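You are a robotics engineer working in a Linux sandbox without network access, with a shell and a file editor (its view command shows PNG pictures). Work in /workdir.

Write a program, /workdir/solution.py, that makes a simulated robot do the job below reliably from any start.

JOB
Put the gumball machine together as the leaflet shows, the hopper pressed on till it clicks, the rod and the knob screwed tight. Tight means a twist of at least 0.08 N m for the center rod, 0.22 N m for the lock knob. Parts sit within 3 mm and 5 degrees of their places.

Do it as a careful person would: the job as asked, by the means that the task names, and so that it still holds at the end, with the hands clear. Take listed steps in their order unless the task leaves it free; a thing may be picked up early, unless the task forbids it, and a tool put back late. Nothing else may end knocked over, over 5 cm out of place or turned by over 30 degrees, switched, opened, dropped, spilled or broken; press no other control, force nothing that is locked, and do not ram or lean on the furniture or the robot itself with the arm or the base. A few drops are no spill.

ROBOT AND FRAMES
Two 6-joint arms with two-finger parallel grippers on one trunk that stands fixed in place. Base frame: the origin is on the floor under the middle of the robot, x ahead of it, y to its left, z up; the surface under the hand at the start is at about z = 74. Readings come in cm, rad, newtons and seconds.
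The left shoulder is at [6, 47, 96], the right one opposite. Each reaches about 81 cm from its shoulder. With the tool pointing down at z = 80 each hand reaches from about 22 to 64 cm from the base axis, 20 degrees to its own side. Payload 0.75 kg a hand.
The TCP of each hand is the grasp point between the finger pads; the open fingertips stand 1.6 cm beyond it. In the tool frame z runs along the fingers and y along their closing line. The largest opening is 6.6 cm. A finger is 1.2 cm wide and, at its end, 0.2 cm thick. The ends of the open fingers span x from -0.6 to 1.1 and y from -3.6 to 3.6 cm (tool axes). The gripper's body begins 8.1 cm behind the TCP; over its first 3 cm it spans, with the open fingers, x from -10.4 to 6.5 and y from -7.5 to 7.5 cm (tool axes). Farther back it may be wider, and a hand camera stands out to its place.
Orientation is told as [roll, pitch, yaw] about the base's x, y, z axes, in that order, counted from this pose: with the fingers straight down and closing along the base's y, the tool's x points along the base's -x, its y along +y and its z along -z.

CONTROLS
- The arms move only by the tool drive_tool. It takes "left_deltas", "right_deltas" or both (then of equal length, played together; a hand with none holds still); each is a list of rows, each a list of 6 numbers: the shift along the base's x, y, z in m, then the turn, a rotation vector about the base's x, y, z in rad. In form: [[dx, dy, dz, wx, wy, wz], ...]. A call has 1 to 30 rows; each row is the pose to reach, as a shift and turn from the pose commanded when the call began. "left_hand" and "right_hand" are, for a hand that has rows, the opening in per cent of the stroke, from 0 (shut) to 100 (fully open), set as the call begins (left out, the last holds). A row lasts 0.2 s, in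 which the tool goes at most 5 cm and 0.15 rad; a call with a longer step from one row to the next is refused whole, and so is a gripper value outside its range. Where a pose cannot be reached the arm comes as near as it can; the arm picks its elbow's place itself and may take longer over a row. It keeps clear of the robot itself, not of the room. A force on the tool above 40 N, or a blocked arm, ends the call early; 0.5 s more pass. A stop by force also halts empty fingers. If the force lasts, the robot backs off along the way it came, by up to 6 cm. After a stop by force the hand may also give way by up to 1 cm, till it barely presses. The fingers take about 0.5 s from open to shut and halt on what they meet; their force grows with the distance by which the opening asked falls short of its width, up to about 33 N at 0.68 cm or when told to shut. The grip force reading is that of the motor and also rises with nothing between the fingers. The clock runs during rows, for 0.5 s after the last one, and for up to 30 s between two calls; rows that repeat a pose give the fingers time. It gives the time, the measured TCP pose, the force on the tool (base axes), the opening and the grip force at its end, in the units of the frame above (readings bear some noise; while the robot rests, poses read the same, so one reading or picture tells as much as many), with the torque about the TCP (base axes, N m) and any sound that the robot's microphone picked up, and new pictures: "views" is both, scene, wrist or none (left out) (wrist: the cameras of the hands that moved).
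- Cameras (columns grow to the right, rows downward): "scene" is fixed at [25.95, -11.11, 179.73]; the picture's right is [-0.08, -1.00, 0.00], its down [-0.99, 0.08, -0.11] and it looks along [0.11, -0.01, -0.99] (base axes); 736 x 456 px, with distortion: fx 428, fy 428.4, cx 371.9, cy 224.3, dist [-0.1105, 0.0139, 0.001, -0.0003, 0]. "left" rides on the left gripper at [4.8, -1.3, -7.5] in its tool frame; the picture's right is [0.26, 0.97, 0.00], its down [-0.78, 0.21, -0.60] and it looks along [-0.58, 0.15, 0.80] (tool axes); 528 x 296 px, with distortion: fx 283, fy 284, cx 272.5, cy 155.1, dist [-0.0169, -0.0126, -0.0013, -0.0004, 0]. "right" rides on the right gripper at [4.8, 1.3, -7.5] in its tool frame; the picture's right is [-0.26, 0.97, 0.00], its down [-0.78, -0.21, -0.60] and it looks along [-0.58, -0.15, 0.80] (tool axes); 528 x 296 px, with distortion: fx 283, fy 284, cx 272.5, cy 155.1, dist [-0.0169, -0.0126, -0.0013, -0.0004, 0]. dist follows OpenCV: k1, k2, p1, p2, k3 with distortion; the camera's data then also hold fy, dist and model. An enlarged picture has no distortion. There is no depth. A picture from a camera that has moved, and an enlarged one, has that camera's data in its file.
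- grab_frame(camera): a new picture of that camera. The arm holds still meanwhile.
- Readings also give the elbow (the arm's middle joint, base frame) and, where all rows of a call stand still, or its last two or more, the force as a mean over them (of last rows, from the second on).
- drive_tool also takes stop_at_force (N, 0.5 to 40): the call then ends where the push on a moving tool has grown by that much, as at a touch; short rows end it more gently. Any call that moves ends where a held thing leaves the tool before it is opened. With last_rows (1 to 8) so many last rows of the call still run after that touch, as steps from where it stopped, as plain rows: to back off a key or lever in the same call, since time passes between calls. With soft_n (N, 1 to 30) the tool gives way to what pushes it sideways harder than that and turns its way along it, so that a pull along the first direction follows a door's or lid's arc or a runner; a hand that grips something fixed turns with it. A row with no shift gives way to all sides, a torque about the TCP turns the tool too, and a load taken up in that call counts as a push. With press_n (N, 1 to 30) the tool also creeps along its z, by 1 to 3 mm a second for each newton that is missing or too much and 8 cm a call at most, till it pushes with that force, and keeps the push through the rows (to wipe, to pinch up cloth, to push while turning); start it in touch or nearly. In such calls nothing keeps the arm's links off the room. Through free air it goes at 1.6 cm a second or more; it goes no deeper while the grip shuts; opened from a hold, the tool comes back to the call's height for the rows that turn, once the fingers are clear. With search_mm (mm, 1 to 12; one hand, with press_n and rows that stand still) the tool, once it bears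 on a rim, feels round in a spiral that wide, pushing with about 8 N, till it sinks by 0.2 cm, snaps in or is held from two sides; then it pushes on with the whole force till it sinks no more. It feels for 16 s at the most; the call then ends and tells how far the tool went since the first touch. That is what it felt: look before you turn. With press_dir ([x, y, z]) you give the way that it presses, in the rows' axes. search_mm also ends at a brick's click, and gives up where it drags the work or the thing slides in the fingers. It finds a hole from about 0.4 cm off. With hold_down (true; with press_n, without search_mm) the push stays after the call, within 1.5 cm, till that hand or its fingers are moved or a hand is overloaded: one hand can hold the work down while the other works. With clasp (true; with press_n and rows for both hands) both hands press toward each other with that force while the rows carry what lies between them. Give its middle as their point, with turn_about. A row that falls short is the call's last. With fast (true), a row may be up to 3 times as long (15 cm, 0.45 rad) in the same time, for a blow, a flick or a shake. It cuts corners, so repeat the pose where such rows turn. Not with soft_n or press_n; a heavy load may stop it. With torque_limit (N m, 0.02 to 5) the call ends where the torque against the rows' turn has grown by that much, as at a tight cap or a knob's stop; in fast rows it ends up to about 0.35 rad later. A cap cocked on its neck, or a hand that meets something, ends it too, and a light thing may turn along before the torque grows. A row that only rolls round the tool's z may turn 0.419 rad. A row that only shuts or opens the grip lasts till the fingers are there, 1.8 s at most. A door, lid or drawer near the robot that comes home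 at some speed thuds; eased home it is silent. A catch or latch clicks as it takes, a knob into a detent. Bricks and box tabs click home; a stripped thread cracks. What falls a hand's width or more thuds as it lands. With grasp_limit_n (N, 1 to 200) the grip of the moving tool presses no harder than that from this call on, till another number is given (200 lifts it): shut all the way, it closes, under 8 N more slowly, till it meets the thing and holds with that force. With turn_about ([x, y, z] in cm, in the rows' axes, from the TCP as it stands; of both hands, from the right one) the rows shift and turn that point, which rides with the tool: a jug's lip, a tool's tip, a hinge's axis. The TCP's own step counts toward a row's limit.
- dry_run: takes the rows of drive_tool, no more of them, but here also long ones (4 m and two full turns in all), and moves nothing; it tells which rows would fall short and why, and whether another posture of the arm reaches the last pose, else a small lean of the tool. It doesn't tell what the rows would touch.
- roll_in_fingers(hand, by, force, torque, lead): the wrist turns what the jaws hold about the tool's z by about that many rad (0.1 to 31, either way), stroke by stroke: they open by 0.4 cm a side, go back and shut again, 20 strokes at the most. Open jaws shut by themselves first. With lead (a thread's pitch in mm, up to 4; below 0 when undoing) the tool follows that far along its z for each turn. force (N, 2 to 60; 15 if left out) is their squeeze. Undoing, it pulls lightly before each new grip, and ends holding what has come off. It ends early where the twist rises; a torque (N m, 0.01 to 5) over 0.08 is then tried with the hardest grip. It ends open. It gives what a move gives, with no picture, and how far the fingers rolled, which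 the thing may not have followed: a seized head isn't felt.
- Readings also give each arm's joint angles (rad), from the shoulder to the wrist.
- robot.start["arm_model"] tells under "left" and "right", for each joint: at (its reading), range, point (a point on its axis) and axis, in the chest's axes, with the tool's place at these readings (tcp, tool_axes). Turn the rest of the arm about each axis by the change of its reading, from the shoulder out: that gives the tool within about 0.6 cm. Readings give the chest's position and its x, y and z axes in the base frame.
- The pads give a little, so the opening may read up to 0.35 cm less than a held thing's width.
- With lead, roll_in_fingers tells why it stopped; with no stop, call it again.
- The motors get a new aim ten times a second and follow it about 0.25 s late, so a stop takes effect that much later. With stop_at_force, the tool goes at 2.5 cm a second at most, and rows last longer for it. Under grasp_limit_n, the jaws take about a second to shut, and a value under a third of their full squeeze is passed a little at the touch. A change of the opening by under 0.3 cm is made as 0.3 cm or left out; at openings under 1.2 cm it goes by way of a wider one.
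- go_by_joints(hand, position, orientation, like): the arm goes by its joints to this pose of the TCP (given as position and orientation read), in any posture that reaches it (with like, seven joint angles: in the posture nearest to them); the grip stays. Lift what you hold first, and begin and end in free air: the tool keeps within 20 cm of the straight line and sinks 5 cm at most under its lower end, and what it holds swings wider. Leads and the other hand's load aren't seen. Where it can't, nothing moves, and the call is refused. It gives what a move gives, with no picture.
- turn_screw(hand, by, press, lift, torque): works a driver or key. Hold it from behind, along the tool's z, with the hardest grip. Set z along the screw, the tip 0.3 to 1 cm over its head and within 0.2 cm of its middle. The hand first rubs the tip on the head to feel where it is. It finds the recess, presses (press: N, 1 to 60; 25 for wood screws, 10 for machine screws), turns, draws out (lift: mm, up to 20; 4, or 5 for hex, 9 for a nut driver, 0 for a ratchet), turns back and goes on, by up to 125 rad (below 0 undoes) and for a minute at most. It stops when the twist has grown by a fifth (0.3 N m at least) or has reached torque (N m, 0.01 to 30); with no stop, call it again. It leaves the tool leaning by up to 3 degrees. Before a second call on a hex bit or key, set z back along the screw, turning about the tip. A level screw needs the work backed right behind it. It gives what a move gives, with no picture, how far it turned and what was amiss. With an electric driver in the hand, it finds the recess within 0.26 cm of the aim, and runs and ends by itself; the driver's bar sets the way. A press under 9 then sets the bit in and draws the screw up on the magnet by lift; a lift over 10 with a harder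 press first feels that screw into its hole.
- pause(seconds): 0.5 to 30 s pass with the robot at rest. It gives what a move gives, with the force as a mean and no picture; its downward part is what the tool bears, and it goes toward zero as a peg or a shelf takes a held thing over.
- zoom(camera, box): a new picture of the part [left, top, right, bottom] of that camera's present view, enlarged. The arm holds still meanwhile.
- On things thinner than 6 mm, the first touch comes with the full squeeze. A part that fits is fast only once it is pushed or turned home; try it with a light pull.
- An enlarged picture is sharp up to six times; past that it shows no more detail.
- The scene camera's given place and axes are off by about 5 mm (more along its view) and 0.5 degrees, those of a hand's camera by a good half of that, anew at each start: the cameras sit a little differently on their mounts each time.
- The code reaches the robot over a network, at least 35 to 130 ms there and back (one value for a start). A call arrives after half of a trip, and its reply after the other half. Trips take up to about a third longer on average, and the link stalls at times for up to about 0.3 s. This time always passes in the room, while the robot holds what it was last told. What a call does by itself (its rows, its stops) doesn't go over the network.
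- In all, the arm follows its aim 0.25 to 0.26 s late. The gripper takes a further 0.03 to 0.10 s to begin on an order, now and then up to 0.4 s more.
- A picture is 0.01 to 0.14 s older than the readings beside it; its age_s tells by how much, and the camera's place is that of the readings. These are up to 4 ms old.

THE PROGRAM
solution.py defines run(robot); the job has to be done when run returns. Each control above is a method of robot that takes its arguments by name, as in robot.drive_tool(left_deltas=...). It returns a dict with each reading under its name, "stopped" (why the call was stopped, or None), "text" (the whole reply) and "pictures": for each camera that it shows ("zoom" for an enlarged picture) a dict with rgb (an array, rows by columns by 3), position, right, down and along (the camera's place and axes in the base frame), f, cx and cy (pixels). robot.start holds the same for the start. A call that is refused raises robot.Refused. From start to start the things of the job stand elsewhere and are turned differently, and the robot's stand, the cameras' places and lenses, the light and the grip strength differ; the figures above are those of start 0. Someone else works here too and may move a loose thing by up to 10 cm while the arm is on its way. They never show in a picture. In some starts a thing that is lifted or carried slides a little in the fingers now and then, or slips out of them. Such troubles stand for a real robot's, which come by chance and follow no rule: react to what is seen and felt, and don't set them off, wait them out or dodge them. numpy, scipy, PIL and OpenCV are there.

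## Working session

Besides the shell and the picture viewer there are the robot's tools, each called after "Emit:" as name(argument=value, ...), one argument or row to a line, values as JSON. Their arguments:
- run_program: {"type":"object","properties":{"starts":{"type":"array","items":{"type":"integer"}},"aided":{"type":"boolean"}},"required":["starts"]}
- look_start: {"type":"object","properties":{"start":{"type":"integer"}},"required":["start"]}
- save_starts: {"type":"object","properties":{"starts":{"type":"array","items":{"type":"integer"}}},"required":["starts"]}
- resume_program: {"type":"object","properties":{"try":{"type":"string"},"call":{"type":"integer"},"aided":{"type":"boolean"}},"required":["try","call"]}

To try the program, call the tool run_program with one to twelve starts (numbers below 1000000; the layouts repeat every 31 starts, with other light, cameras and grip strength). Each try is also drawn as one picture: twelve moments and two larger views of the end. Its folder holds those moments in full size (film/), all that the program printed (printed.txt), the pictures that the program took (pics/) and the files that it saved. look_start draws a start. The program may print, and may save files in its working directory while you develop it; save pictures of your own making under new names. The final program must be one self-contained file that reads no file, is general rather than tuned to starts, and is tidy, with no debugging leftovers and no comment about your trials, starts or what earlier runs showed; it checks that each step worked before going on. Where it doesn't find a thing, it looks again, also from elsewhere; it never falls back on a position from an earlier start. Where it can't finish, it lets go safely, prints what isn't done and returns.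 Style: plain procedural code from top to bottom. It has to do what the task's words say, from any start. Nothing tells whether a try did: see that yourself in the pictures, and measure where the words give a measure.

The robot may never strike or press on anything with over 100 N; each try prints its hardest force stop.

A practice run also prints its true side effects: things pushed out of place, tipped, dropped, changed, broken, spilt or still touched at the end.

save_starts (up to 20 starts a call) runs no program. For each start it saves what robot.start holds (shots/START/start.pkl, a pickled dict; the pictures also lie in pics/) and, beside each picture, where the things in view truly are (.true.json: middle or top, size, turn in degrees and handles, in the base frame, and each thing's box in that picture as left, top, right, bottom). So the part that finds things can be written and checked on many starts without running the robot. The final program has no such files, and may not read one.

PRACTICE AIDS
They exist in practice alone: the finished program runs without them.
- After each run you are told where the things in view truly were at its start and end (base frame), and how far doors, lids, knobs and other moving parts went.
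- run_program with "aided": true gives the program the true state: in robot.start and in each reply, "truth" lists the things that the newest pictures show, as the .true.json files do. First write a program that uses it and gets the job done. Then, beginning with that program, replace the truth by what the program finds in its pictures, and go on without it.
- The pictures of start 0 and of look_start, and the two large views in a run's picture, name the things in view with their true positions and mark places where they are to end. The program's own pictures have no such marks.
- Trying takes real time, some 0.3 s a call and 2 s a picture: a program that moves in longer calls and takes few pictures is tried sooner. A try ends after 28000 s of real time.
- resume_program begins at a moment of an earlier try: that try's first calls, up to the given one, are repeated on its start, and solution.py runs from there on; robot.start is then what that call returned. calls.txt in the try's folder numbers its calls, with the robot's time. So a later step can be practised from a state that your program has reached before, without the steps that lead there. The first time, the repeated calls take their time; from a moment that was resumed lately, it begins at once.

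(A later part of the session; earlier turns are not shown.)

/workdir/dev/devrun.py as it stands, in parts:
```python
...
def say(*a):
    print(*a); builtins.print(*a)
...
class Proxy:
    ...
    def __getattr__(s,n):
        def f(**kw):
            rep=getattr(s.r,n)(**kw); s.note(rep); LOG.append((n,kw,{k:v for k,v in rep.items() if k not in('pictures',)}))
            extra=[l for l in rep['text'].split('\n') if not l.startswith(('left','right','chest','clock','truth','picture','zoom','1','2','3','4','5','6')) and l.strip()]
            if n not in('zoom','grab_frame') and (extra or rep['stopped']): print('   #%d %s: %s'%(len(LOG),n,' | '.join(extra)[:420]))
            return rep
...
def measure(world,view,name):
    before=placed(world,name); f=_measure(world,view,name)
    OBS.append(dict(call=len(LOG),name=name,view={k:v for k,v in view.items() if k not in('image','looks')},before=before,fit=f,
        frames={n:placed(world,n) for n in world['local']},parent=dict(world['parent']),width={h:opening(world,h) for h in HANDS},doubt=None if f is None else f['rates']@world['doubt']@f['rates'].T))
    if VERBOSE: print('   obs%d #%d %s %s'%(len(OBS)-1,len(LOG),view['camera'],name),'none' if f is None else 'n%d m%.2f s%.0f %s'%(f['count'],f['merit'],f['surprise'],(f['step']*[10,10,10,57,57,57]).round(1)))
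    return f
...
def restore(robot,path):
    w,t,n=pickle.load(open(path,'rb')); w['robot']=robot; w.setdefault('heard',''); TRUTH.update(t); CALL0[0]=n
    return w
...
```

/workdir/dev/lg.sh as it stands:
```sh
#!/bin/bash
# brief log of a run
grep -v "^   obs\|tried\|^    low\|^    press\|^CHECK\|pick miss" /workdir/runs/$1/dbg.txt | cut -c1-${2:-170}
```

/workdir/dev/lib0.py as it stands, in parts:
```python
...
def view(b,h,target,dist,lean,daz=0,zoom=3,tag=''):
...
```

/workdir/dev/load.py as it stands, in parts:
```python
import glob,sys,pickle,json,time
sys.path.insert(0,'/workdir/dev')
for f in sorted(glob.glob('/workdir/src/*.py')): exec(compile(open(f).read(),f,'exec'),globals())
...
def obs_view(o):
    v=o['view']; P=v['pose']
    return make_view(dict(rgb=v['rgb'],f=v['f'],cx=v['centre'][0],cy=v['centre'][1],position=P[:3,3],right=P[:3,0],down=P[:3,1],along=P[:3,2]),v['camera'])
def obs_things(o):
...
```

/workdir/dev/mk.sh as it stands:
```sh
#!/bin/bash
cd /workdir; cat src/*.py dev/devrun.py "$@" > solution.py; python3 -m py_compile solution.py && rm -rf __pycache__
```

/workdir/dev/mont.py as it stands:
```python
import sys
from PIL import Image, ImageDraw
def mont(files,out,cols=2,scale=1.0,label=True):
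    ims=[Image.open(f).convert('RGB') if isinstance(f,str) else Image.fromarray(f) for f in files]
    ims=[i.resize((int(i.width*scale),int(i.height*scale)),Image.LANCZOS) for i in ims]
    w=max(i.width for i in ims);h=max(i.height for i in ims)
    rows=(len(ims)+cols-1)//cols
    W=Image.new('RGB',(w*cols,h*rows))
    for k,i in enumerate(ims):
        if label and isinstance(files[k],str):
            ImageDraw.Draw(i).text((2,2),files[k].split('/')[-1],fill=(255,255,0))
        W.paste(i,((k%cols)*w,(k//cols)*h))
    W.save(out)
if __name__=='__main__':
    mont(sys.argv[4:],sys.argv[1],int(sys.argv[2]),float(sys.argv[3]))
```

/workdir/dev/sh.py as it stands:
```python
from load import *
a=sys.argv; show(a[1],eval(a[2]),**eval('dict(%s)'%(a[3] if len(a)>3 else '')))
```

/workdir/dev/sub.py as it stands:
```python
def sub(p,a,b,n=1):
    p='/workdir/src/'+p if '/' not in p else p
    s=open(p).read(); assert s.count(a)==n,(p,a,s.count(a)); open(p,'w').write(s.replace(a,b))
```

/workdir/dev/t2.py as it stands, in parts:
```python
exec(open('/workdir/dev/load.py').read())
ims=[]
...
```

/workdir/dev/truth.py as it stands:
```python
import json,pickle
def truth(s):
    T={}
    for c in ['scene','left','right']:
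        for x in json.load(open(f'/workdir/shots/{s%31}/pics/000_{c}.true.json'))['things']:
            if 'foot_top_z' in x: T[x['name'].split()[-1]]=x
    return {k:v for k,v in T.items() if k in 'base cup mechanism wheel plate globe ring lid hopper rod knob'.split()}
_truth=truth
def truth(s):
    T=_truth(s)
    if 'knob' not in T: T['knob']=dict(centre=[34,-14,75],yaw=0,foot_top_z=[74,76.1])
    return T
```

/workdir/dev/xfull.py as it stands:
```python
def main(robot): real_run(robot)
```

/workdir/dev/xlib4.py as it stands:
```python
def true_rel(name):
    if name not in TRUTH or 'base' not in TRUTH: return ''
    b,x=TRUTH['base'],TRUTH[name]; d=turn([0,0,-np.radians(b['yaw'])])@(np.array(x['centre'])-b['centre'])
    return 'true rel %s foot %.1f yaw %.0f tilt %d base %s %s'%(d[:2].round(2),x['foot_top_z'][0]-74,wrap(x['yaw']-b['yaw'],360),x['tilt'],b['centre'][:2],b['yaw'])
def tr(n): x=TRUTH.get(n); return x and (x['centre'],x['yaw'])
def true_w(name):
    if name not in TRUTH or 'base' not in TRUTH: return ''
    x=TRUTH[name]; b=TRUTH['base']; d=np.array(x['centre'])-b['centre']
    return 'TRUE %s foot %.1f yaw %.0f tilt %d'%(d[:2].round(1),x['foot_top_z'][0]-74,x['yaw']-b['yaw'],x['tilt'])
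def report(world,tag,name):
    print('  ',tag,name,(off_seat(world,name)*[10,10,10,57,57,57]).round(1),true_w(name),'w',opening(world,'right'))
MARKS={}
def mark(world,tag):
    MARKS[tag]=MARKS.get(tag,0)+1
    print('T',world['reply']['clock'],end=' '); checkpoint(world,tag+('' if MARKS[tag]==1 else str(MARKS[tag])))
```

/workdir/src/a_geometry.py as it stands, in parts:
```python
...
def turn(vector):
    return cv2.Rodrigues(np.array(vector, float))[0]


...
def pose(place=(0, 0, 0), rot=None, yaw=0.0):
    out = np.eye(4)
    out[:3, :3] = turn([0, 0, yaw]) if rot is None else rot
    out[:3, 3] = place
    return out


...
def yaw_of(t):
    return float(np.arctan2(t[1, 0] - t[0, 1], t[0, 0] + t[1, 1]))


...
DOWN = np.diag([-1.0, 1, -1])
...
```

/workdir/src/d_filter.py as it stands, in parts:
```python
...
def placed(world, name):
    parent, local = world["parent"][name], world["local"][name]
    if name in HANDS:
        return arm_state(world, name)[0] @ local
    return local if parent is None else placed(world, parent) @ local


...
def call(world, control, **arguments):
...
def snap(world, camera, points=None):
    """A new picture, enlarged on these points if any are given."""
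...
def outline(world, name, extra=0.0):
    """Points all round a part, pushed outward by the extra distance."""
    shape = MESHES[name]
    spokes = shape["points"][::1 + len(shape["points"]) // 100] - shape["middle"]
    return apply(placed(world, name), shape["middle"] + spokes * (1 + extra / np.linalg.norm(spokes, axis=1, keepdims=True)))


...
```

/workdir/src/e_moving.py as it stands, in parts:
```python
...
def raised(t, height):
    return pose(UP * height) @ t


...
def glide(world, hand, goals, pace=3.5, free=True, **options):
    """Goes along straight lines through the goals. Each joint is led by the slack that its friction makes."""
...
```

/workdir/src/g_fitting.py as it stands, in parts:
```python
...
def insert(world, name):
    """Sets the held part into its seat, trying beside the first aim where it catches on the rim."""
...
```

```bash
cd /workdir; dev/lg.sh 041_start20 200 | head -90
```

```text
T 30.1
   slide right [-2.23 -1.69  0.  ] 11 0
   width base 0.58
   relay cup 0.8 right [ 27.25 -33.25] 0
   cup merits [np.float64(0.5476725423954725), np.float64(0.4281972281498204)]
   width cup 0.17
   fetch cup 0.3 0
   cup merits [np.float64(0.5585068011555261), np.float64(0.4451491892851068)]
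   width cup 4.9
T 146.4
   over cup [-3.5  0.2 46.5 -1.1  0.1 -0.6] TRUE [0.4 0.1] foot 8.8 yaw 0 tilt 1 w 4.9
   lined cup [ 0.3 -0.2  9.7  0.3 -0.2 -0.3] TRUE [0.7 0. ] foot 5.2 yaw 0 tilt 1 w 4.9
   lowered cup [ 0.3  0.4 -1.   0.6  1.4  0. ] TRUE [0.8 0. ] foot 4.2 yaw 0 tilt 0 w 4.9
T 173.8
   inspected cup [ 0.1  0.5 -0.6  0.7  1.7  0.1] TRUE [0.8 0. ] foot 4.2 yaw 0 tilt 0 w 5.98
T 175.7
   relay mechanism 0.9 left [26. -2.] 0
   width mechanism 5.54
   fetch mechanism 0.6 0
   width mechanism 2.31
T 252.9
   over mechanism [ 1.4 -1.3 67.6 -0.   0.1  0.2] TRUE [-5.   0.1] foot 11.0 yaw 1 tilt 1 w 2.31
   lined mechanism [-0.4  1.3 48.8  1.1  0.1 -0.3] TRUE [-5.2  0.3] foot 9.2 yaw 0 tilt 1 w 2.31
   lined mechanism [ 0.   0.6 48.9  0.4 -0.1 -0.3] TRUE [-5.2  0.2] foot 9.2 yaw 0 tilt 1 w 2.31
   lowered mechanism [ 0.4 -0.4 -0.3 -0.4  0.3  0.1] TRUE [-5.1  0.2] foot 4.4 yaw 0 tilt 0 w 2.31
T 292.6
   inspected mechanism [ 0.1 -0.1 -0.3 -0.9  1.   0. ] TRUE [-5.1  0.2] foot 4.4 yaw 0 tilt 0 w 3.4
T 294.4
   fetch hopper 3.6 19
   width hopper 0.92
T 332.7
   over hopper [-0.7  2.6 32.6  1.  -0.7  0.3] TRUE [-0.1  0.2] foot 11.5 yaw 270 tilt 1 w 0.92
   lined hopper [ 0.2 -1.2  9.   0.1 -0.3 -0.1] TRUE [0. 0.] foot 9.3 yaw 270 tilt 1 w 0.92
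   lined hopper [-0.  -0.5 10.  -0.2 -0.3  0.2] TRUE [0.  0.1] foot 9.4 yaw 270 tilt 1 w 0.92
   lowered hopper [ 0.7  0.6  3.4 -0.8  1.1  0.2] TRUE [0.1 0.2] foot 8.7 yaw 271 tilt 1 w 0.92
   lined hopper [-0.2 -0.2  9.4 -0.1  0.7 -0.1] TRUE [0.  0.1] foot 9.4 yaw 270 tilt 1 w 0.92
   lowered hopper [ 0.4 -0.4  2.5 -0.4  2.4  0. ] TRUE [0.1 0.1] foot 8.5 yaw 270 tilt 2 w 0.92
T 374.5
   inspected hopper [ 0.2 -0.4  2.6 -0.1  1.9  0.1] TRUE [0.1 0. ] foot 8.6 yaw 270 tilt 2 w 2.04
   #275 drive_tool: stops so far: 1, the hardest at 42 N | stopped in row 3 (right hand): the force on the tool passed its limit at 42 N (the readings are from after the stop); the commanded pose is n
   #276 go_by_joints: stops so far: 1, the hardest at 42 N
   #277 drive_tool: stops so far: 1, the hardest at 42 N
   #278 drive_tool: stops so far: 1, the hardest at 42 N
hopper: the hopper doesn't click; trying again
T 399.5
   #279 drive_tool: stops so far: 1, the hardest at 42 N
   #280 drive_tool: stops so far: 1, the hardest at 42 N
   #281 drive_tool: stops so far: 1, the hardest at 42 N
   #282 drive_tool: stops so far: 1, the hardest at 42 N
   fetch hopper 0.1 0
   #285 drive_tool: stops so far: 1, the hardest at 42 N
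   #288 drive_tool: stops so far: 1, the hardest at 42 N
   #290 drive_tool: stops so far: 1, the hardest at 42 N
   #291 drive_tool: stops so far: 1, the hardest at 42 N
   #292 drive_tool: stops so far: 1, the hardest at 42 N
   #294 drive_tool: stops so far: 1, the hardest at 42 N
   #295 drive_tool: stops so far: 1, the hardest at 42 N
   #296 drive_tool: stops so far: 1, the hardest at 42 N
   width hopper 0.92
   #297 drive_tool: stops so far: 1, the hardest at 42 N
T 432.5
   #299 drive_tool: stops so far: 1, the hardest at 42 N
   #300 drive_tool: stops so far: 1, the hardest at 42 N
   #301 drive_tool: stops so far: 1, the hardest at 42 N
   over hopper [-2.3  0.5 23.8 -0.1  0.3  0. ] TRUE [-0.3  0.1] foot 10.9 yaw 270 tilt 0 w 0.92
   #304 drive_tool: stops so far: 1, the hardest at 42 N
   #305 drive_tool: stops so far: 1, the hardest at 42 N
   #306 drive_tool: stops so far: 1, the hardest at 42 N
   #307 drive_tool: stops so far: 1, the hardest at 42 N
   lined hopper [ 0.  -1.2  9.9 -0.1 -0.2 -0.1] TRUE [-0.1  0. ] foot 9.5 yaw 270 tilt 0 w 0.92
   #310 drive_tool: stops so far: 1, the hardest at 42 N
   #311 drive_tool: stops so far: 1, the hardest at 42 N
   #312 drive_tool: stops so far: 1, the hardest at 42 N
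   lined hopper [ 0.4 -0.6  9.1 -0.1 -0.1  0.2] TRUE [0.  0.2] foot 9.4 yaw 270 tilt 0 w 0.92
   #315 drive_tool: stops so far: 1, the hardest at 42 N
   #316 drive_tool: stops so far: 1, the hardest at 42 N
   #317 drive_tool: stops so far: 1, the hardest at 42 N
   #318 drive_tool: stops so far: 1, the hardest at 42 N
   lined hopper [-0.1 -0.8  8.6  0.  -0.1  0.3] TRUE [-0.1  0.1] foot 9.4 yaw 271 tilt 0 w 0.92
   #321 drive_tool: stops so far: 1, the hardest at 42 N
   #322 drive_tool: stops so far: 1, the hardest at 42 N
   #323 drive_tool: stops so far: 1, the hardest at 42 N
   #324 drive_tool: stops so far: 1, the hardest at 42 N
   #325 drive_tool: stops so far: 1, the hardest at 42 N
   lowered hopper [ 0.9 -1.7  1.6 -0.4  2.   0. ] TRUE [0.1 0. ] foot 8.5 yaw 270 tilt 2 w 0.92
   #328 drive_tool: stops so far: 1, the hardest at 42 N
T 472.9
   inspected hopper [ 0.5 -1.6  2.1  0.   1.8  0.2] TRUE [0.1 0. ] foot 8.6 yaw 270 tilt 2 w 2.04
   #332 drive_tool: stops so far: 1, the hardest at 42 N
   #333 drive_tool: stops so far: 1, the hardest at 42 N
```

```bash
cd /workdir; grep -v "stops so far: [0-9], the hardest at [0-9]* N$" runs/041_start20/dbg.txt | awk '/CHECKPOINT hopper$/,/CHECKPOINT hopper2/' | grep -v "left base\|right base\|mechanism\| cup " | cut -c1-130 | head -5;  grep -v "stops so far: [0-9], the hardest at [0-9]* N$" runs/041_start20/dbg.txt | awk '/CHECKPOINT hopper /,/CHECKPOINT hopper2/' | grep -v "left base\|right base\|mechanism\| cup " | cut -c1-130 | tail -52; dev/lg.sh 041_start20 | grep "lowered hopper\|inspected hopper"
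```

```text
   pick miss [0.3 0.5 0.1 0.1 0.1 0.1]
   width hopper 0.92
   obs153 #222 right hopper n347 m0.61 s0 [ 0.3  0.3 -0.1  0.1 -0.1  0.3]
T 332.7
CHECKPOINT hopper_held 222
   obs154 #226 right hopper n345 m0.58 s0 [-0.1  0.   0.1 -0.1 -0.   0.2]
   obs161 #227 left hopper n255 m0.47 s2 [ 0.3 -0.7  0.1  0.3  0.   0.1]
   over hopper [-0.7  2.6 32.6  1.  -0.7  0.3] TRUE [-0.1  0.2] foot 11.5 yaw 270 tilt 1 w 0.92
   obs162 #231 right hopper n351 m0.60 s0 [ 0.   0.  -0.1 -0.1  0.1 -0.1]
   obs166 #232 left hopper n347 m0.54 s0 [ 0.1 -0.4 -0.2  0.1  0.   0.1]
   lined hopper [ 0.2 -1.2  9.   0.1 -0.3 -0.1] TRUE [0. 0.] foot 9.3 yaw 270 tilt 1 w 0.92
   obs170 #234 right hopper n346 m0.59 s0 [-0.  0.  0. -0. -0. -0.]
   obs174 #235 left hopper n348 m0.54 s0 [-0.  -0.   0.   0.  -0.   0.1]
   lined hopper [-0.  -0.5 10.  -0.2 -0.3  0.2] TRUE [0.  0.1] foot 9.4 yaw 270 tilt 1 w 0.92
    low 0.35 0.02 [ 0.1 -0.4  6.7] [0.49, 0.6, -0.44]
    low 0.7 0.13 [ 0.4 -0.1  4.3] [0.43, 0.1, 0.98]
    low 1.05 0.41 [1.2 0.5 3.6] [0.31, -0.04, 3.98]
    low 1.4 0.75 [1.7 1.  3.5] [-3.39, -2.44, 11.7]
   obs178 #241 right hopper n348 m0.58 s1 [ 0.1  0.   0.1 -0.8  1.5  0.2]
   obs182 #242 left hopper n300 m0.65 s2 [ 0.   0.1  0.  -0.3  0.3  0. ]
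   lowered hopper [ 0.7  0.6  3.4 -0.8  1.1  0.2] TRUE [0.1 0.2] foot 8.7 yaw 271 tilt 1 w 0.92
   obs186 #247 right hopper n338 m0.58 s1 [ 0.1  0.   0.1 -0.1  0.5 -0.2]
   obs190 #248 left hopper n354 m0.56 s1 [-0.  -0.  -0.2  0.1  0.2  0.1]
   lined hopper [-0.2 -0.2  9.4 -0.1  0.7 -0.1] TRUE [0.  0.1] foot 9.4 yaw 270 tilt 1 w 0.92
    low 0.35 0.07 [ 0.  -0.7  6.5] [0.7, 0.28, -0.41]
    low 0.7 0.11 [ 0.1 -0.2  3.4] [0.61, 0.37, 0.9]
    low 1.05 0.37 [ 1.1 -0.2  2.6] [-1.44, -1.09, 4.66]
    low 1.4 0.68 [1.7 0.2 2.2] [-4.48, -4.02, 13.79]
   obs194 #254 right hopper n342 m0.58 s3 [ 0.  -0.   0.1 -0.6  2.   0.3]
   obs198 #255 left hopper n299 m0.65 s1 [-0.1 -0.1 -0.2  0.   0.2  0.1]
   lowered hopper [ 0.4 -0.4  2.5 -0.4  2.4  0. ] TRUE [0.1 0.1] foot 8.5 yaw 270 tilt 2 w 0.92
T 374.5
CHECKPOINT hopper_in 256
   obs202 #257 left hopper n358 m0.63 s0 [-0.3  0.   0.4 -0.2 -0.4  0. ]
   obs203 #257 left hopper n361 m0.63 s13 [ 1.  -0.1  2.8 -0.6  1.9  0.1]
   obs204 #258 left hopper n293 m0.64 s13 [ 1.  -0.1  2.8 -0.1  2.   0.2]
   obs208 #259 right hopper n357 m0.59 s1 [-0.1 -0.3  0.1 -0.1 -0.  -0.1]
   inspected hopper [ 0.2 -0.4  2.6 -0.1  1.9  0.1] TRUE [0.1 0. ] foot 8.6 yaw 270 tilt 2 w 2.04
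   obs212 #262 left hopper n314 m0.64 s0 [ 0.1 -0.  -0.   0.   0.   0. ]
   obs216 #263 right hopper n387 m0.65 s1 [-0.   0.5 -0.1  0.1 -0.   0. ]
    press [-1.1, -2.7, 11.4]   ([39.1, -14.8, 85.2], 179.0)
    press [-2.6, -4.0, 13.5]    ([39.1, -14.8, 85.2], 179.0)
    press [-3.0, -4.2, 17.5]     ([39.1, -14.8, 85.2], 179.0)
    press [-3.9, -5.5, 20.4]      ([39.1, -14.8, 85.2], 179.0)
    press [-3.6, -4.7, 21.6]       ([39.1, -14.8, 85.2], 179.0)
    press [-2.6, -3.9, 22.6]        ([39.1, -14.8, 85.2], 179.0)
    press [-4.9, -5.2, 32.8]         ([39.2, -14.8, 85.2], 179.0)
   #275 drive_tool: stops so far: 1, the hardest at 42 N | stopped in row 3 (right hand): the force on the tool passed its limit a
    press [-2.6, -2.4, 5.7]           ([39.1, -14.8, 85.2], 179.0)
hopper: the hopper doesn't click; trying again
T 399.5
CHECKPOINT hopper2 278
   lowered hopper [ 0.7  0.6  3.4 -0.8  1.1  0.2] TRUE [0.1 0.2] foot 8.7 yaw 271 tilt 1 w 0.92
   lowered hopper [ 0.4 -0.4  2.5 -0.4  2.4  0. ] TRUE [0.1 0.1] foot 8.5 yaw 270 tilt 2 w 0.92
   inspected hopper [ 0.2 -0.4  2.6 -0.1  1.9  0.1] TRUE [0.1 0. ] foot 8.6 yaw 270 tilt 2 w 2.04
   lowered hopper [ 0.9 -1.7  1.6 -0.4  2.   0. ] TRUE [0.1 0. ] foot 8.5 yaw 270 tilt 2 w 0.92
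   inspected hopper [ 0.5 -1.6  2.1  0.   1.8  0.2] TRUE [0.1 0. ] foot 8.6 yaw 270 tilt 2 w 2.04
   lowered hopper [ 1.1  0.1  1.8 -0.4  1.9 -0.4] TRUE [0.1 0.2] foot 8.6 yaw 270 tilt 2 w 0.92
   inspected hopper [ 1.  -0.1  2.   0.   1.9 -0.3] TRUE [0.1 0.2] foot 8.6 yaw 270 tilt 2 w 2.04
   lowered hopper [ 1.2 -0.6  1.6 -0.3  1.9 -0.2] TRUE [0.1 0.2] foot 8.6 yaw 271 tilt 2 w 0.92
   inspected hopper [ 0.5 -1.9  1.8  0.1  2.   0.3] TRUE [0. 0.] foot 8.6 yaw 271 tilt 2 w 2.04
   lowered hopper [ 0.4 -1.2  1.7 -0.2  1.7  0.1] TRUE [0.1 0.1] foot 8.6 yaw -89 tilt 2 w 0.92
   inspected hopper [ 0.3 -1.4  1.9 -0.2  1.8  0.3] TRUE [0.1 0. ] foot 8.6 yaw -89 tilt 2 w 2.04
```

```bash
cd /workdir; dev/py dev/sh.py 041_start20 "[153,161,166,182,204,208]" "gamma=.7,raw=True"; cp /tmp/a.png /tmp/b.png; ls *.png dev/*.png notes* 2>/dev/null; ls runs | head -50 | tr '\n' ' '
```

```text
003_start1 004_start1 005_start0 005_start5 005_start7 006_start0 006_start5 006_start8 007_start3 007_start8 008_start3 008_start8 009_start8 010_start8 011_start8 012_start7 013_start8 014_start8 015_start8 016_start8 017_start8 018_start8 019_start8 020_start8 021_start8 022_start8 023_start8 024_start0 024_start26 024_start8 025_start8 026_start8 027_start8 028_start8 029_start8 030_start8 031_start8 032_start8 033_start8 034_start8 035_start8 036_start8 037_start8 038_start8 039_start11 039_start13 039_start16 039_start19 039_start2 039_start22 
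```

View /tmp/b.png

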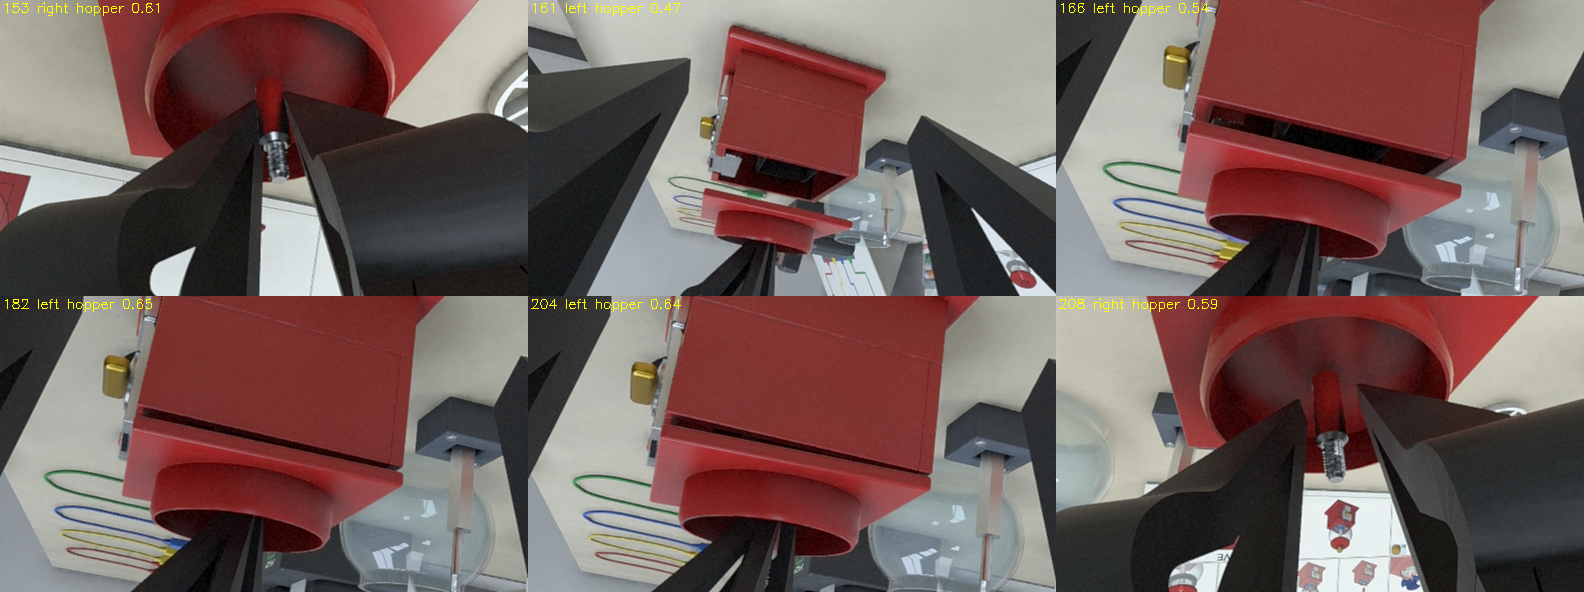

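```bash
cd /workdir; ls; ls tmp* /tmp/*.png 2>/dev/null | head -30; grep -h "obs.* hopper" runs/041_start20/dbg.txt | cut -c1-50 | head -14;  grep -h "obs.* hopper" runs/041_start8/dbg.txt | cut -c1-50 | head -16; for r in 003_start1 004_start1 005_start0; do ls runs/$r/pics | tr '\n' ' '; echo; done
```

```text
dev
pics
runs
shots
solution.py
src
start0
/tmp/a.png
/tmp/b.png
/tmp/m0.png
/tmp/m1.png
/tmp/m2.png
/tmp/m3.png
   obs2 #7 scene hopper n419 m0.70 s7 [-0.2 -0.1 -
   obs19 #32 scene hopper n192 m0.76 s0 [-0.3  0.2
   obs43 #79 scene hopper n210 m0.72 s1 [-0.6  0.1
   obs79 #123 scene hopper n207 m0.74 s1 [-0.6  0.
   obs95 #148 scene hopper n205 m0.76 s0 [-0.5  0.
   obs142 #206 scene hopper n202 m0.76 s0 [-0.6  0
   obs149 #209 right hopper n408 m0.69 s2 [ 1.   1
   obs150 #210 right hopper n517 m0.68 s0 [-0.  -0
   obs151 #212 right hopper n442 m0.58 s7 [-1.7 -0
   obs152 #216 right hopper n352 m0.62 s1 [-0.3  0
   obs153 #222 right hopper n347 m0.61 s0 [ 0.3  0
   obs154 #226 right hopper n345 m0.58 s0 [-0.1  0
   obs161 #227 left hopper n255 m0.47 s2 [ 0.3 -0.
   obs162 #231 right hopper n351 m0.60 s0 [ 0.   0
   obs2 #6 scene hopper n421 m0.69 s2 [ 0.1  0.  -
   obs19 #33 scene hopper n165 m0.79 s1 [ 0.3 -0.3
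   obs72 #113 scene hopper n174 m0.79 s1 [ 0.3 -0.
   obs88 #138 scene hopper n173 m0.79 s0 [ 0.3 -0.
   obs135 #204 scene hopper n166 m0.79 s0 [ 0.4 -0
   obs142 #207 right hopper n387 m0.64 s2 [-0.4 -1
   obs143 #208 right hopper n466 m0.63 s0 [ 0.   0
   obs144 #210 right hopper n463 m0.57 s4 [-0.6 -1
   obs145 #214 right hopper n505 m0.57 s1 [-0.  -0
   obs146 #220 right hopper n476 m0.52 s0 [ 0.5  0
   obs147 #223 right hopper n506 m0.54 s0 [-0.1  0
   obs154 #224 left hopper n253 m0.65 s1 [ 0.5 -0.
   obs155 #229 right hopper n375 m0.58 s0 [ 0.  -0
   obs159 #230 left hopper n348 m0.61 s2 [ 0.4 -0.
   obs163 #237 right hopper n395 m0.57 s1 [-0.2  0
   obs167 #238 left hopper n287 m0.70 s3 [ 0.1  0.
000_left.json 000_left.png 000_right.json 000_right.png 000_scene.json 000_scene.png 001_left.json 001_left.png 001_right.json 001_right.png 001_scene.json 001_scene.png 002_zoom.json 002_zoom.png 003_zoom.json 003_zoom.png 004_zoom.json 004_zoom.png 005_zoom.json 005_zoom.png 006_zoom.json 006_zoom.png 007_zoom.json 007_zoom.png 008_zoom.json 008_zoom.png 009_zoom.json 009_zoom.png 010_zoom.json 010_zoom.png 011_zoom.json 011_zoom.png 012_zoom.json 012_zoom.png 013_zoom.json 013_zoom.png 014_zoom.json 014_zoom.png 
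000_left.json 000_left.png 000_right.json 000_right.png 000_scene.json 000_scene.png 169_left.json 169_left.png 169_scene.json 169_scene.png 171_left.json 171_left.png 173_left.json 173_left.png 176_left.json 176_left.png 177_right.json 177_right.png 178_right.json 178_right.png 179_right.json 179_right.png 180_right.json 180_right.png 182_left.json 182_left.png 
000_left.json 000_left.png 000_right.json 000_right.png 000_scene.json 000_scene.png 006_scene.json 006_scene.png 007_zoom.json 007_zoom.png 008_zoom.json 008_zoom.png 009_zoom.json 009_zoom.png 010_zoom.json 010_zoom.png 011_zoom.json 011_zoom.png 012_zoom.json 012_zoom.png 013_zoom.json 013_zoom.png 014_zoom.json 014_zoom.png 015_zoom.json 015_zoom.png 016_zoom.json 016_zoom.png 017_zoom.json 017_zoom.png 018_left.json 018_left.png 019_zoom.json 019_zoom.png 021_left.json 021_left.png 022_zoom.json 022_zoom.png 023_left.json 023_left.png 024_zoom.json 024_zoom.png 025_left.json 025_left.png 027_zoom.json 027_zoom.png 028_left.json 028_left.png 029_zoom.json 029_zoom.png 030_left.json 030_left.png 031_zoom.json 031_zoom.png 032_left.json 032_left.png 034_zoom.json 034_zoom.png 035_left.json 035_left.png 036_zoom.json 036_zoom.png 037_left.json 037_left.png 038_zoom.json 038_zoom.png 039_left.json 039_left.png 041_zoom.json 041_zoom.png 044_right.json 044_right.png 046_zoom.json 046_zoom.png 047_right.json 047_right.png 048_zoom.json 048_zoom.png 049_right.json 049_right.png 050_zoom.json 050_zoom.png 051_right.json 051_right.png 053_zoom.json 053_zoom.png 054_right.json 054_right.png 055_zoom.json 055_zoom.png 056_right.json 056_right.png 057_zoom.json 057_zoom.png 058_right.json 058_right.png 060_zoom.json 060_zoom.png 061_right.json 061_right.png 062_zoom.json 062_zoom.png 063_right.json 063_right.png 064_zoom.json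 064_zoom.png 065_right.json 065_right.png 067_zoom.json 067_zoom.png 
```

```bash
cd /workdir; python3 - <<'EOF'
import sys; sys.path.insert(0,'/workdir/dev')
from sub import sub
sub('/workdir/dev/devrun.py',"""view={k:v for k,v in view.items() if k not in('image','looks')}""","""view=dict({k:v for k,v in view.items() if k not in('image','looks','rgb')},jpg=view.setdefault('_j',None) if view.get('_j') is not None else view.update(_j=cv2.imencode('.jpg',view['rgb'],[1,95])[1]) or view['_j'])""")
sub('/workdir/dev/devrun.py',"""if not l.startswith(('left',""","""if not l.startswith(('stops so far','left',""")
sub('/workdir/dev/load.py',"""rgb=v['rgb'],f=""","""rgb=v['rgb'] if 'rgb' in v else cv2.imdecode(v['jpg'],1),f=""")
open('dev/x16.py','w').write('''def main(robot):
    w=restore(robot,'/workdir/runs/041_start20/cp_hopper_held.pkl')
    glide(w,'right',[raised(placed(w,'right'),22)])
    for k,(lean,roll_) in enumerate([(1.2,0),(1.7,0),(2.1,0)]):
        goal=pose([42,-8,112],turn([0,0,.85])@turn([0,-lean,0])@DOWN)
        r=call(w,'go_by_joints',hand='right',position=goal[:3,3].tolist(),orientation=Rotation.from_matrix(goal[:3,:3]@DOWN).as_euler('xyz').tolist())
        snap(w,'scene',outline(w,'hopper',2))
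    # left camera facing the underside
    c=placed(w,'hopper')[:3,3]
    for yaw,lean in((-1.7,.5),(-2.2,.4)):
        rot=turn([0,0,yaw])@turn([0,-lean,0])@DOWN
        tool=pose(c-rot@(w['mount']['left'][:3,3]+26*np.array([-.58,.15,.8])),rot)
        try:
            call(w,'go_by_joints',hand='left',position=tool[:3,3].tolist(),orientation=Rotation.from_matrix(tool[:3,:3]@DOWN).as_euler('xyz').tolist())
            snap(w,'left',outline(w,'hopper',2))
        except Exception as e: say(e)
    say(tr('hopper'),np.degrees(yaw_of(w['local']['hopper'])), w['local']['hopper'].round(2))
''')
EOF
dev/mk.sh dev/xlib4.py dev/x16.py; sed -n 220,223p runs/041_start20/calls.txt
```

```text
220 330.9 s drive_tool
221 332.7 s drive_tool
222 332.7 s zoom
223 336.6 s drive_tool
```

Emit:
resume_program(
  try="041_start20",
  call=222,
  aided=true,
)

```text
start 20: the program ran to its end; ended at 340 s after 6 calls; force stops 0; side effects: gum hopper is still touched; gum hopper does not stay where it was left; picture: runs/042_start20/film.png
truly, at the start (base frame, cm): machine base middle [41.1, -13.1, 78.5], turned -89.0 degrees; coin cup middle [28.2, -15.3, 75.9], turned 9.0 degrees; coin mechanism middle [31.1, 17.7, 76.2], turned -166.0 degrees; candy wheel middle [50.5, 7.1, 75.2], turned 113.0 degrees; brush plate middle [57.5, 17.8, 74.8], turned 61.0 degrees; globe middle [55.7, -34.3, 78.8], turned -151.0 degrees; sealing ring middle [36.0, -27.5, 74.6], turned -7.0 degrees; machine lid middle [36.8, -41.9, 75.5], turned 64.0 degrees; hopper middle [55.6, -7.9, 76.5], turned -169.0 degrees; center rod middle [53.3, -22.5, 79.9], turned 90.0 degrees; lock knob middle [32.9, 2.7, 75.0], turned 15.0 degrees; gumball machine leaflet middle [76.9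, -8.7, 87.3], turned -91.0 degrees
truly, at the end (base frame, cm): machine base middle [39.0, -14.9, 78.5], turned -91.0 degrees; coin cup middle [39.8, -14.9, 80.1], turned -91.0 degrees; coin mechanism middle [33.9, -14.7, 80.6], turned -91.0 degrees; candy wheel middle [50.5, 7.1, 75.2], turned 113.0 degrees; brush plate middle [57.5, 17.8, 74.8], turned 61.0 degrees; globe middle [55.7, -34.3, 78.8], turned -151.0 degrees; machine lid middle [36.8, -41.9, 75.5], turned 64.0 degrees; hopper middle [42.3, -7.5, 111.7], turned 157.0 degrees; center rod middle [53.3, -22.5, 79.9], turned 90.0 degrees; lock knob middle [32.9, 2.7, 75.0], turned 15.0 degrees; green tray middle [46.6, 49.5, 75.4], turned -90.0 degrees; price flag middle [63.8, 55.0, 78.8], turned -90.0 degrees
  ~~~~^^^^^^^^^^^^^^
  File "solution.py", line 1833, in main
    r=call(w,'go_by_joints',hand='right',position=goal[:3,3].tolist(),orientation=Rotation.from_matrix(goal[:3,:3]@DOWN).as_euler('xyz').tolist())
  File "solution.py", line 581, in call
    reply = getattr(world["robot"], control)(**arguments)
  File "solution.py", line 1771, in f
    rep=getattr(s.r,n)(**kw); s.note(rep); LOG.append((n,kw,{k:v for k,v in rep.items() if k not in('pictures',)}))
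           ~~~~~~~~~~~~^^
Refused: it found no way there; nothing moved
```

```bash
cd /workdir; ls runs/042_start20/pics; python3 - <<'EOF'
import sys,glob,cv2; sys.path.insert(0,'dev')
from mont import mont
f=sorted(glob.glob('runs/042_start20/pics/*zoom.png'))
mont([cv2.imread(x)[...,::-1] for x in f]+[cv2.resize(cv2.imread(sorted(glob.glob('runs/042_start20/film/*'))[-1])[...,::-1],(736,456))],'/tmp/a.png',2)
EOF
```

```text
257_zoom.json
257_zoom.png
260_zoom.json
260_zoom.png
262_zoom.json
262_zoom.png
```

View /tmp/a.png

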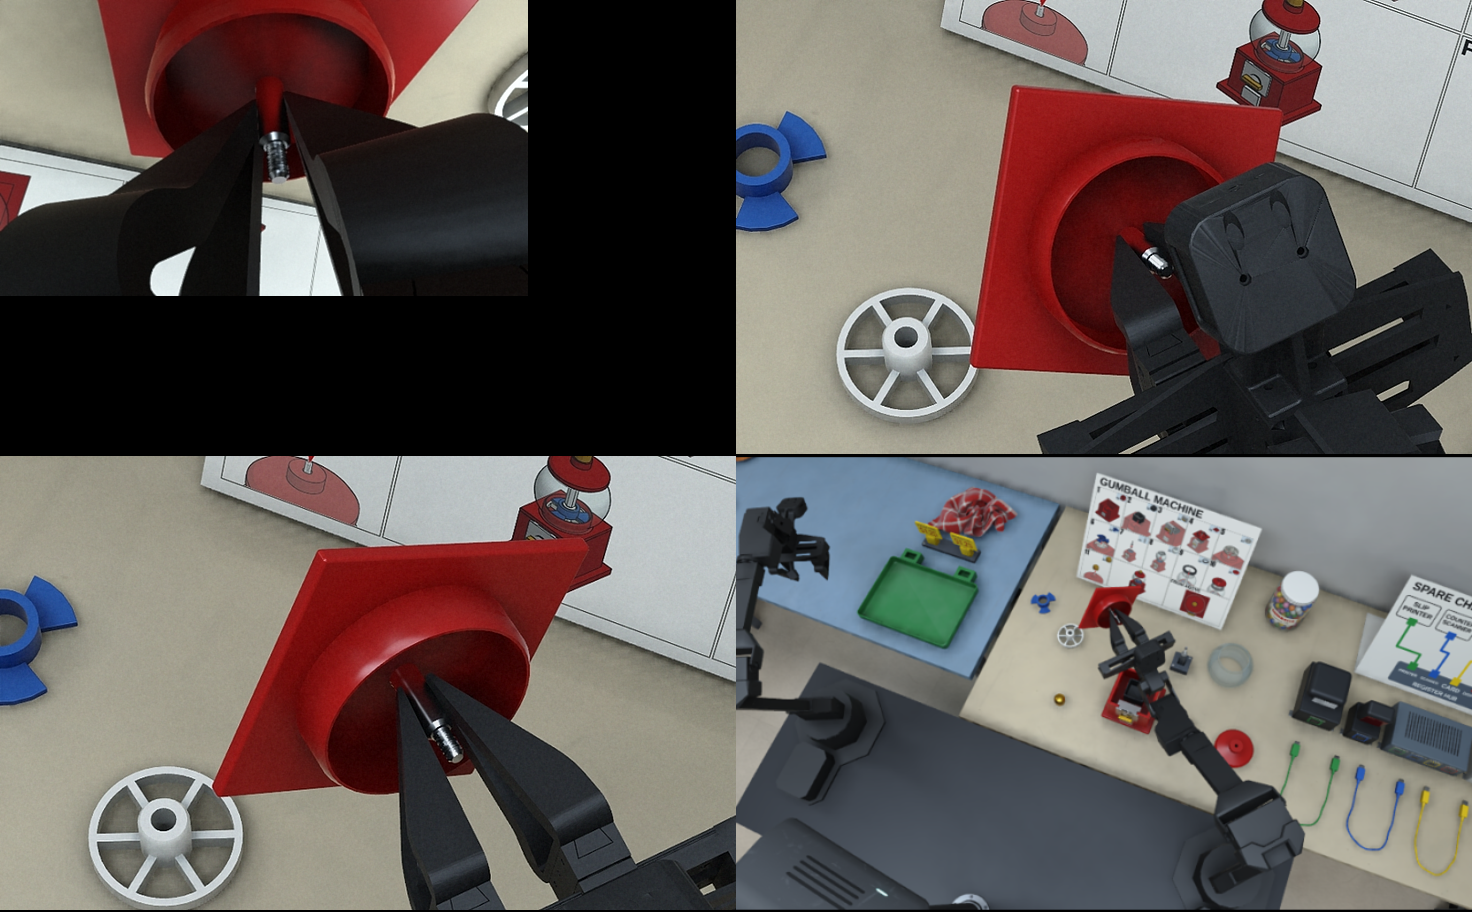

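```bash
cd /workdir; sed -i 's/\[(1.2,0),(1.7,0),(2.1,0)\]/[(1.6,0)]/; s/((-1.7,.5),(-2.2,.4))/((-1.2,.8),(-1.5,.7),(-1.9,.6),(-1.7,.3))/' dev/x16.py; sed -i 's/pose(\[42,-8,112\],turn(\[0,0,.85\])/pose([32,0,104],turn([0,0,1.2])/' dev/x16.py; dev/mk.sh dev/xlib4.py dev/x16.py
```

```text
(no output)
```

Emit:
resume_program(
  try="041_start20",
  call=222,
  aided=true,
)

```text
start 20: the program ran to its end; ended at 346 s after 11 calls; force stops 0; side effects: gum hopper is still touched; picture: runs/043_start20/film.png
truly, at the start (base frame, cm): machine base middle [41.1, -13.1, 78.5], turned -89.0 degrees; coin cup middle [28.2, -15.3, 75.9], turned 9.0 degrees; coin mechanism middle [31.1, 17.7, 76.2], turned -166.0 degrees; candy wheel middle [50.5, 7.1, 75.2], turned 113.0 degrees; brush plate middle [57.5, 17.8, 74.8], turned 61.0 degrees; globe middle [55.7, -34.3, 78.8], turned -151.0 degrees; sealing ring middle [36.0, -27.5, 74.6], turned -7.0 degrees; machine lid middle [36.8, -41.9, 75.5], turned 64.0 degrees; hopper middle [55.6, -7.9, 76.5], turned -169.0 degrees; center rod middle [53.3, -22.5, 79.9], turned 90.0 degrees; lock knob middle [32.9, 2.7, 75.0], turned 15.0 degrees; gumball machine leaflet middle [76.9, -8.7, 87.3], turned -91.0 degrees
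truly, at the end (base frame, cm): machine base middle [39.0, -14.9, 78.5], turned -91.0 degrees; coin cup middle [39.8, -14.9, 80.1], turned -91.0 degrees; coin mechanism middle [33.9, -14.7, 80.6], turned -91.0 degrees; candy wheel middle [50.5, 7.1, 75.2], turned 113.0 degrees; brush plate middle [57.5, 17.8, 74.8], turned 61.0 degrees; globe middle [55.7, -34.3, 78.8], turned -151.0 degrees; sealing ring middle [36.0, -27.5, 74.6], turned -7.0 degrees; machine lid middle [36.8, -41.9, 75.5], turned 64.0 degrees; hopper middle [32.3, 0.5, 101.2], turned -168.0 degrees; center rod middle [53.3, -22.5, 79.9], turned 90.0 degrees; lock knob middle [32.9, 2.7, 75.0], turned 15.0 degrees
([32.3, 0.5, 101.2], -168.0) -28.711934862546045 [[-0.82 -0.47 -0.32  1.26]
 [-0.5   0.87 -0.    0.  ]
 [ 0.28  0.16 -0.95  3.23]
 [ 0.    0.    0.    1.  ]]
```

```bash
cd /workdir; cat > dev/pics.py <<'EOF'
import sys,glob,cv2; sys.path.insert(0,'/workdir/dev')
from mont import mont
import numpy as np
f=sorted(glob.glob('/workdir/runs/%s*/pics/*zoom.png'%sys.argv[1]),key=lambda x:int(x.split('/')[-1].split('_')[0]))
f=eval('f'+(sys.argv[2] if len(sys.argv)>2 else ''))
mont([cv2.resize((255*(cv2.imread(x)[...,::-1]/255)**.7).astype(np.uint8),(528,296)) for x in f],'/tmp/a.png',3)
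EOF
python3 dev/pics.py 043 [1:]
```

```text
(no output)
```

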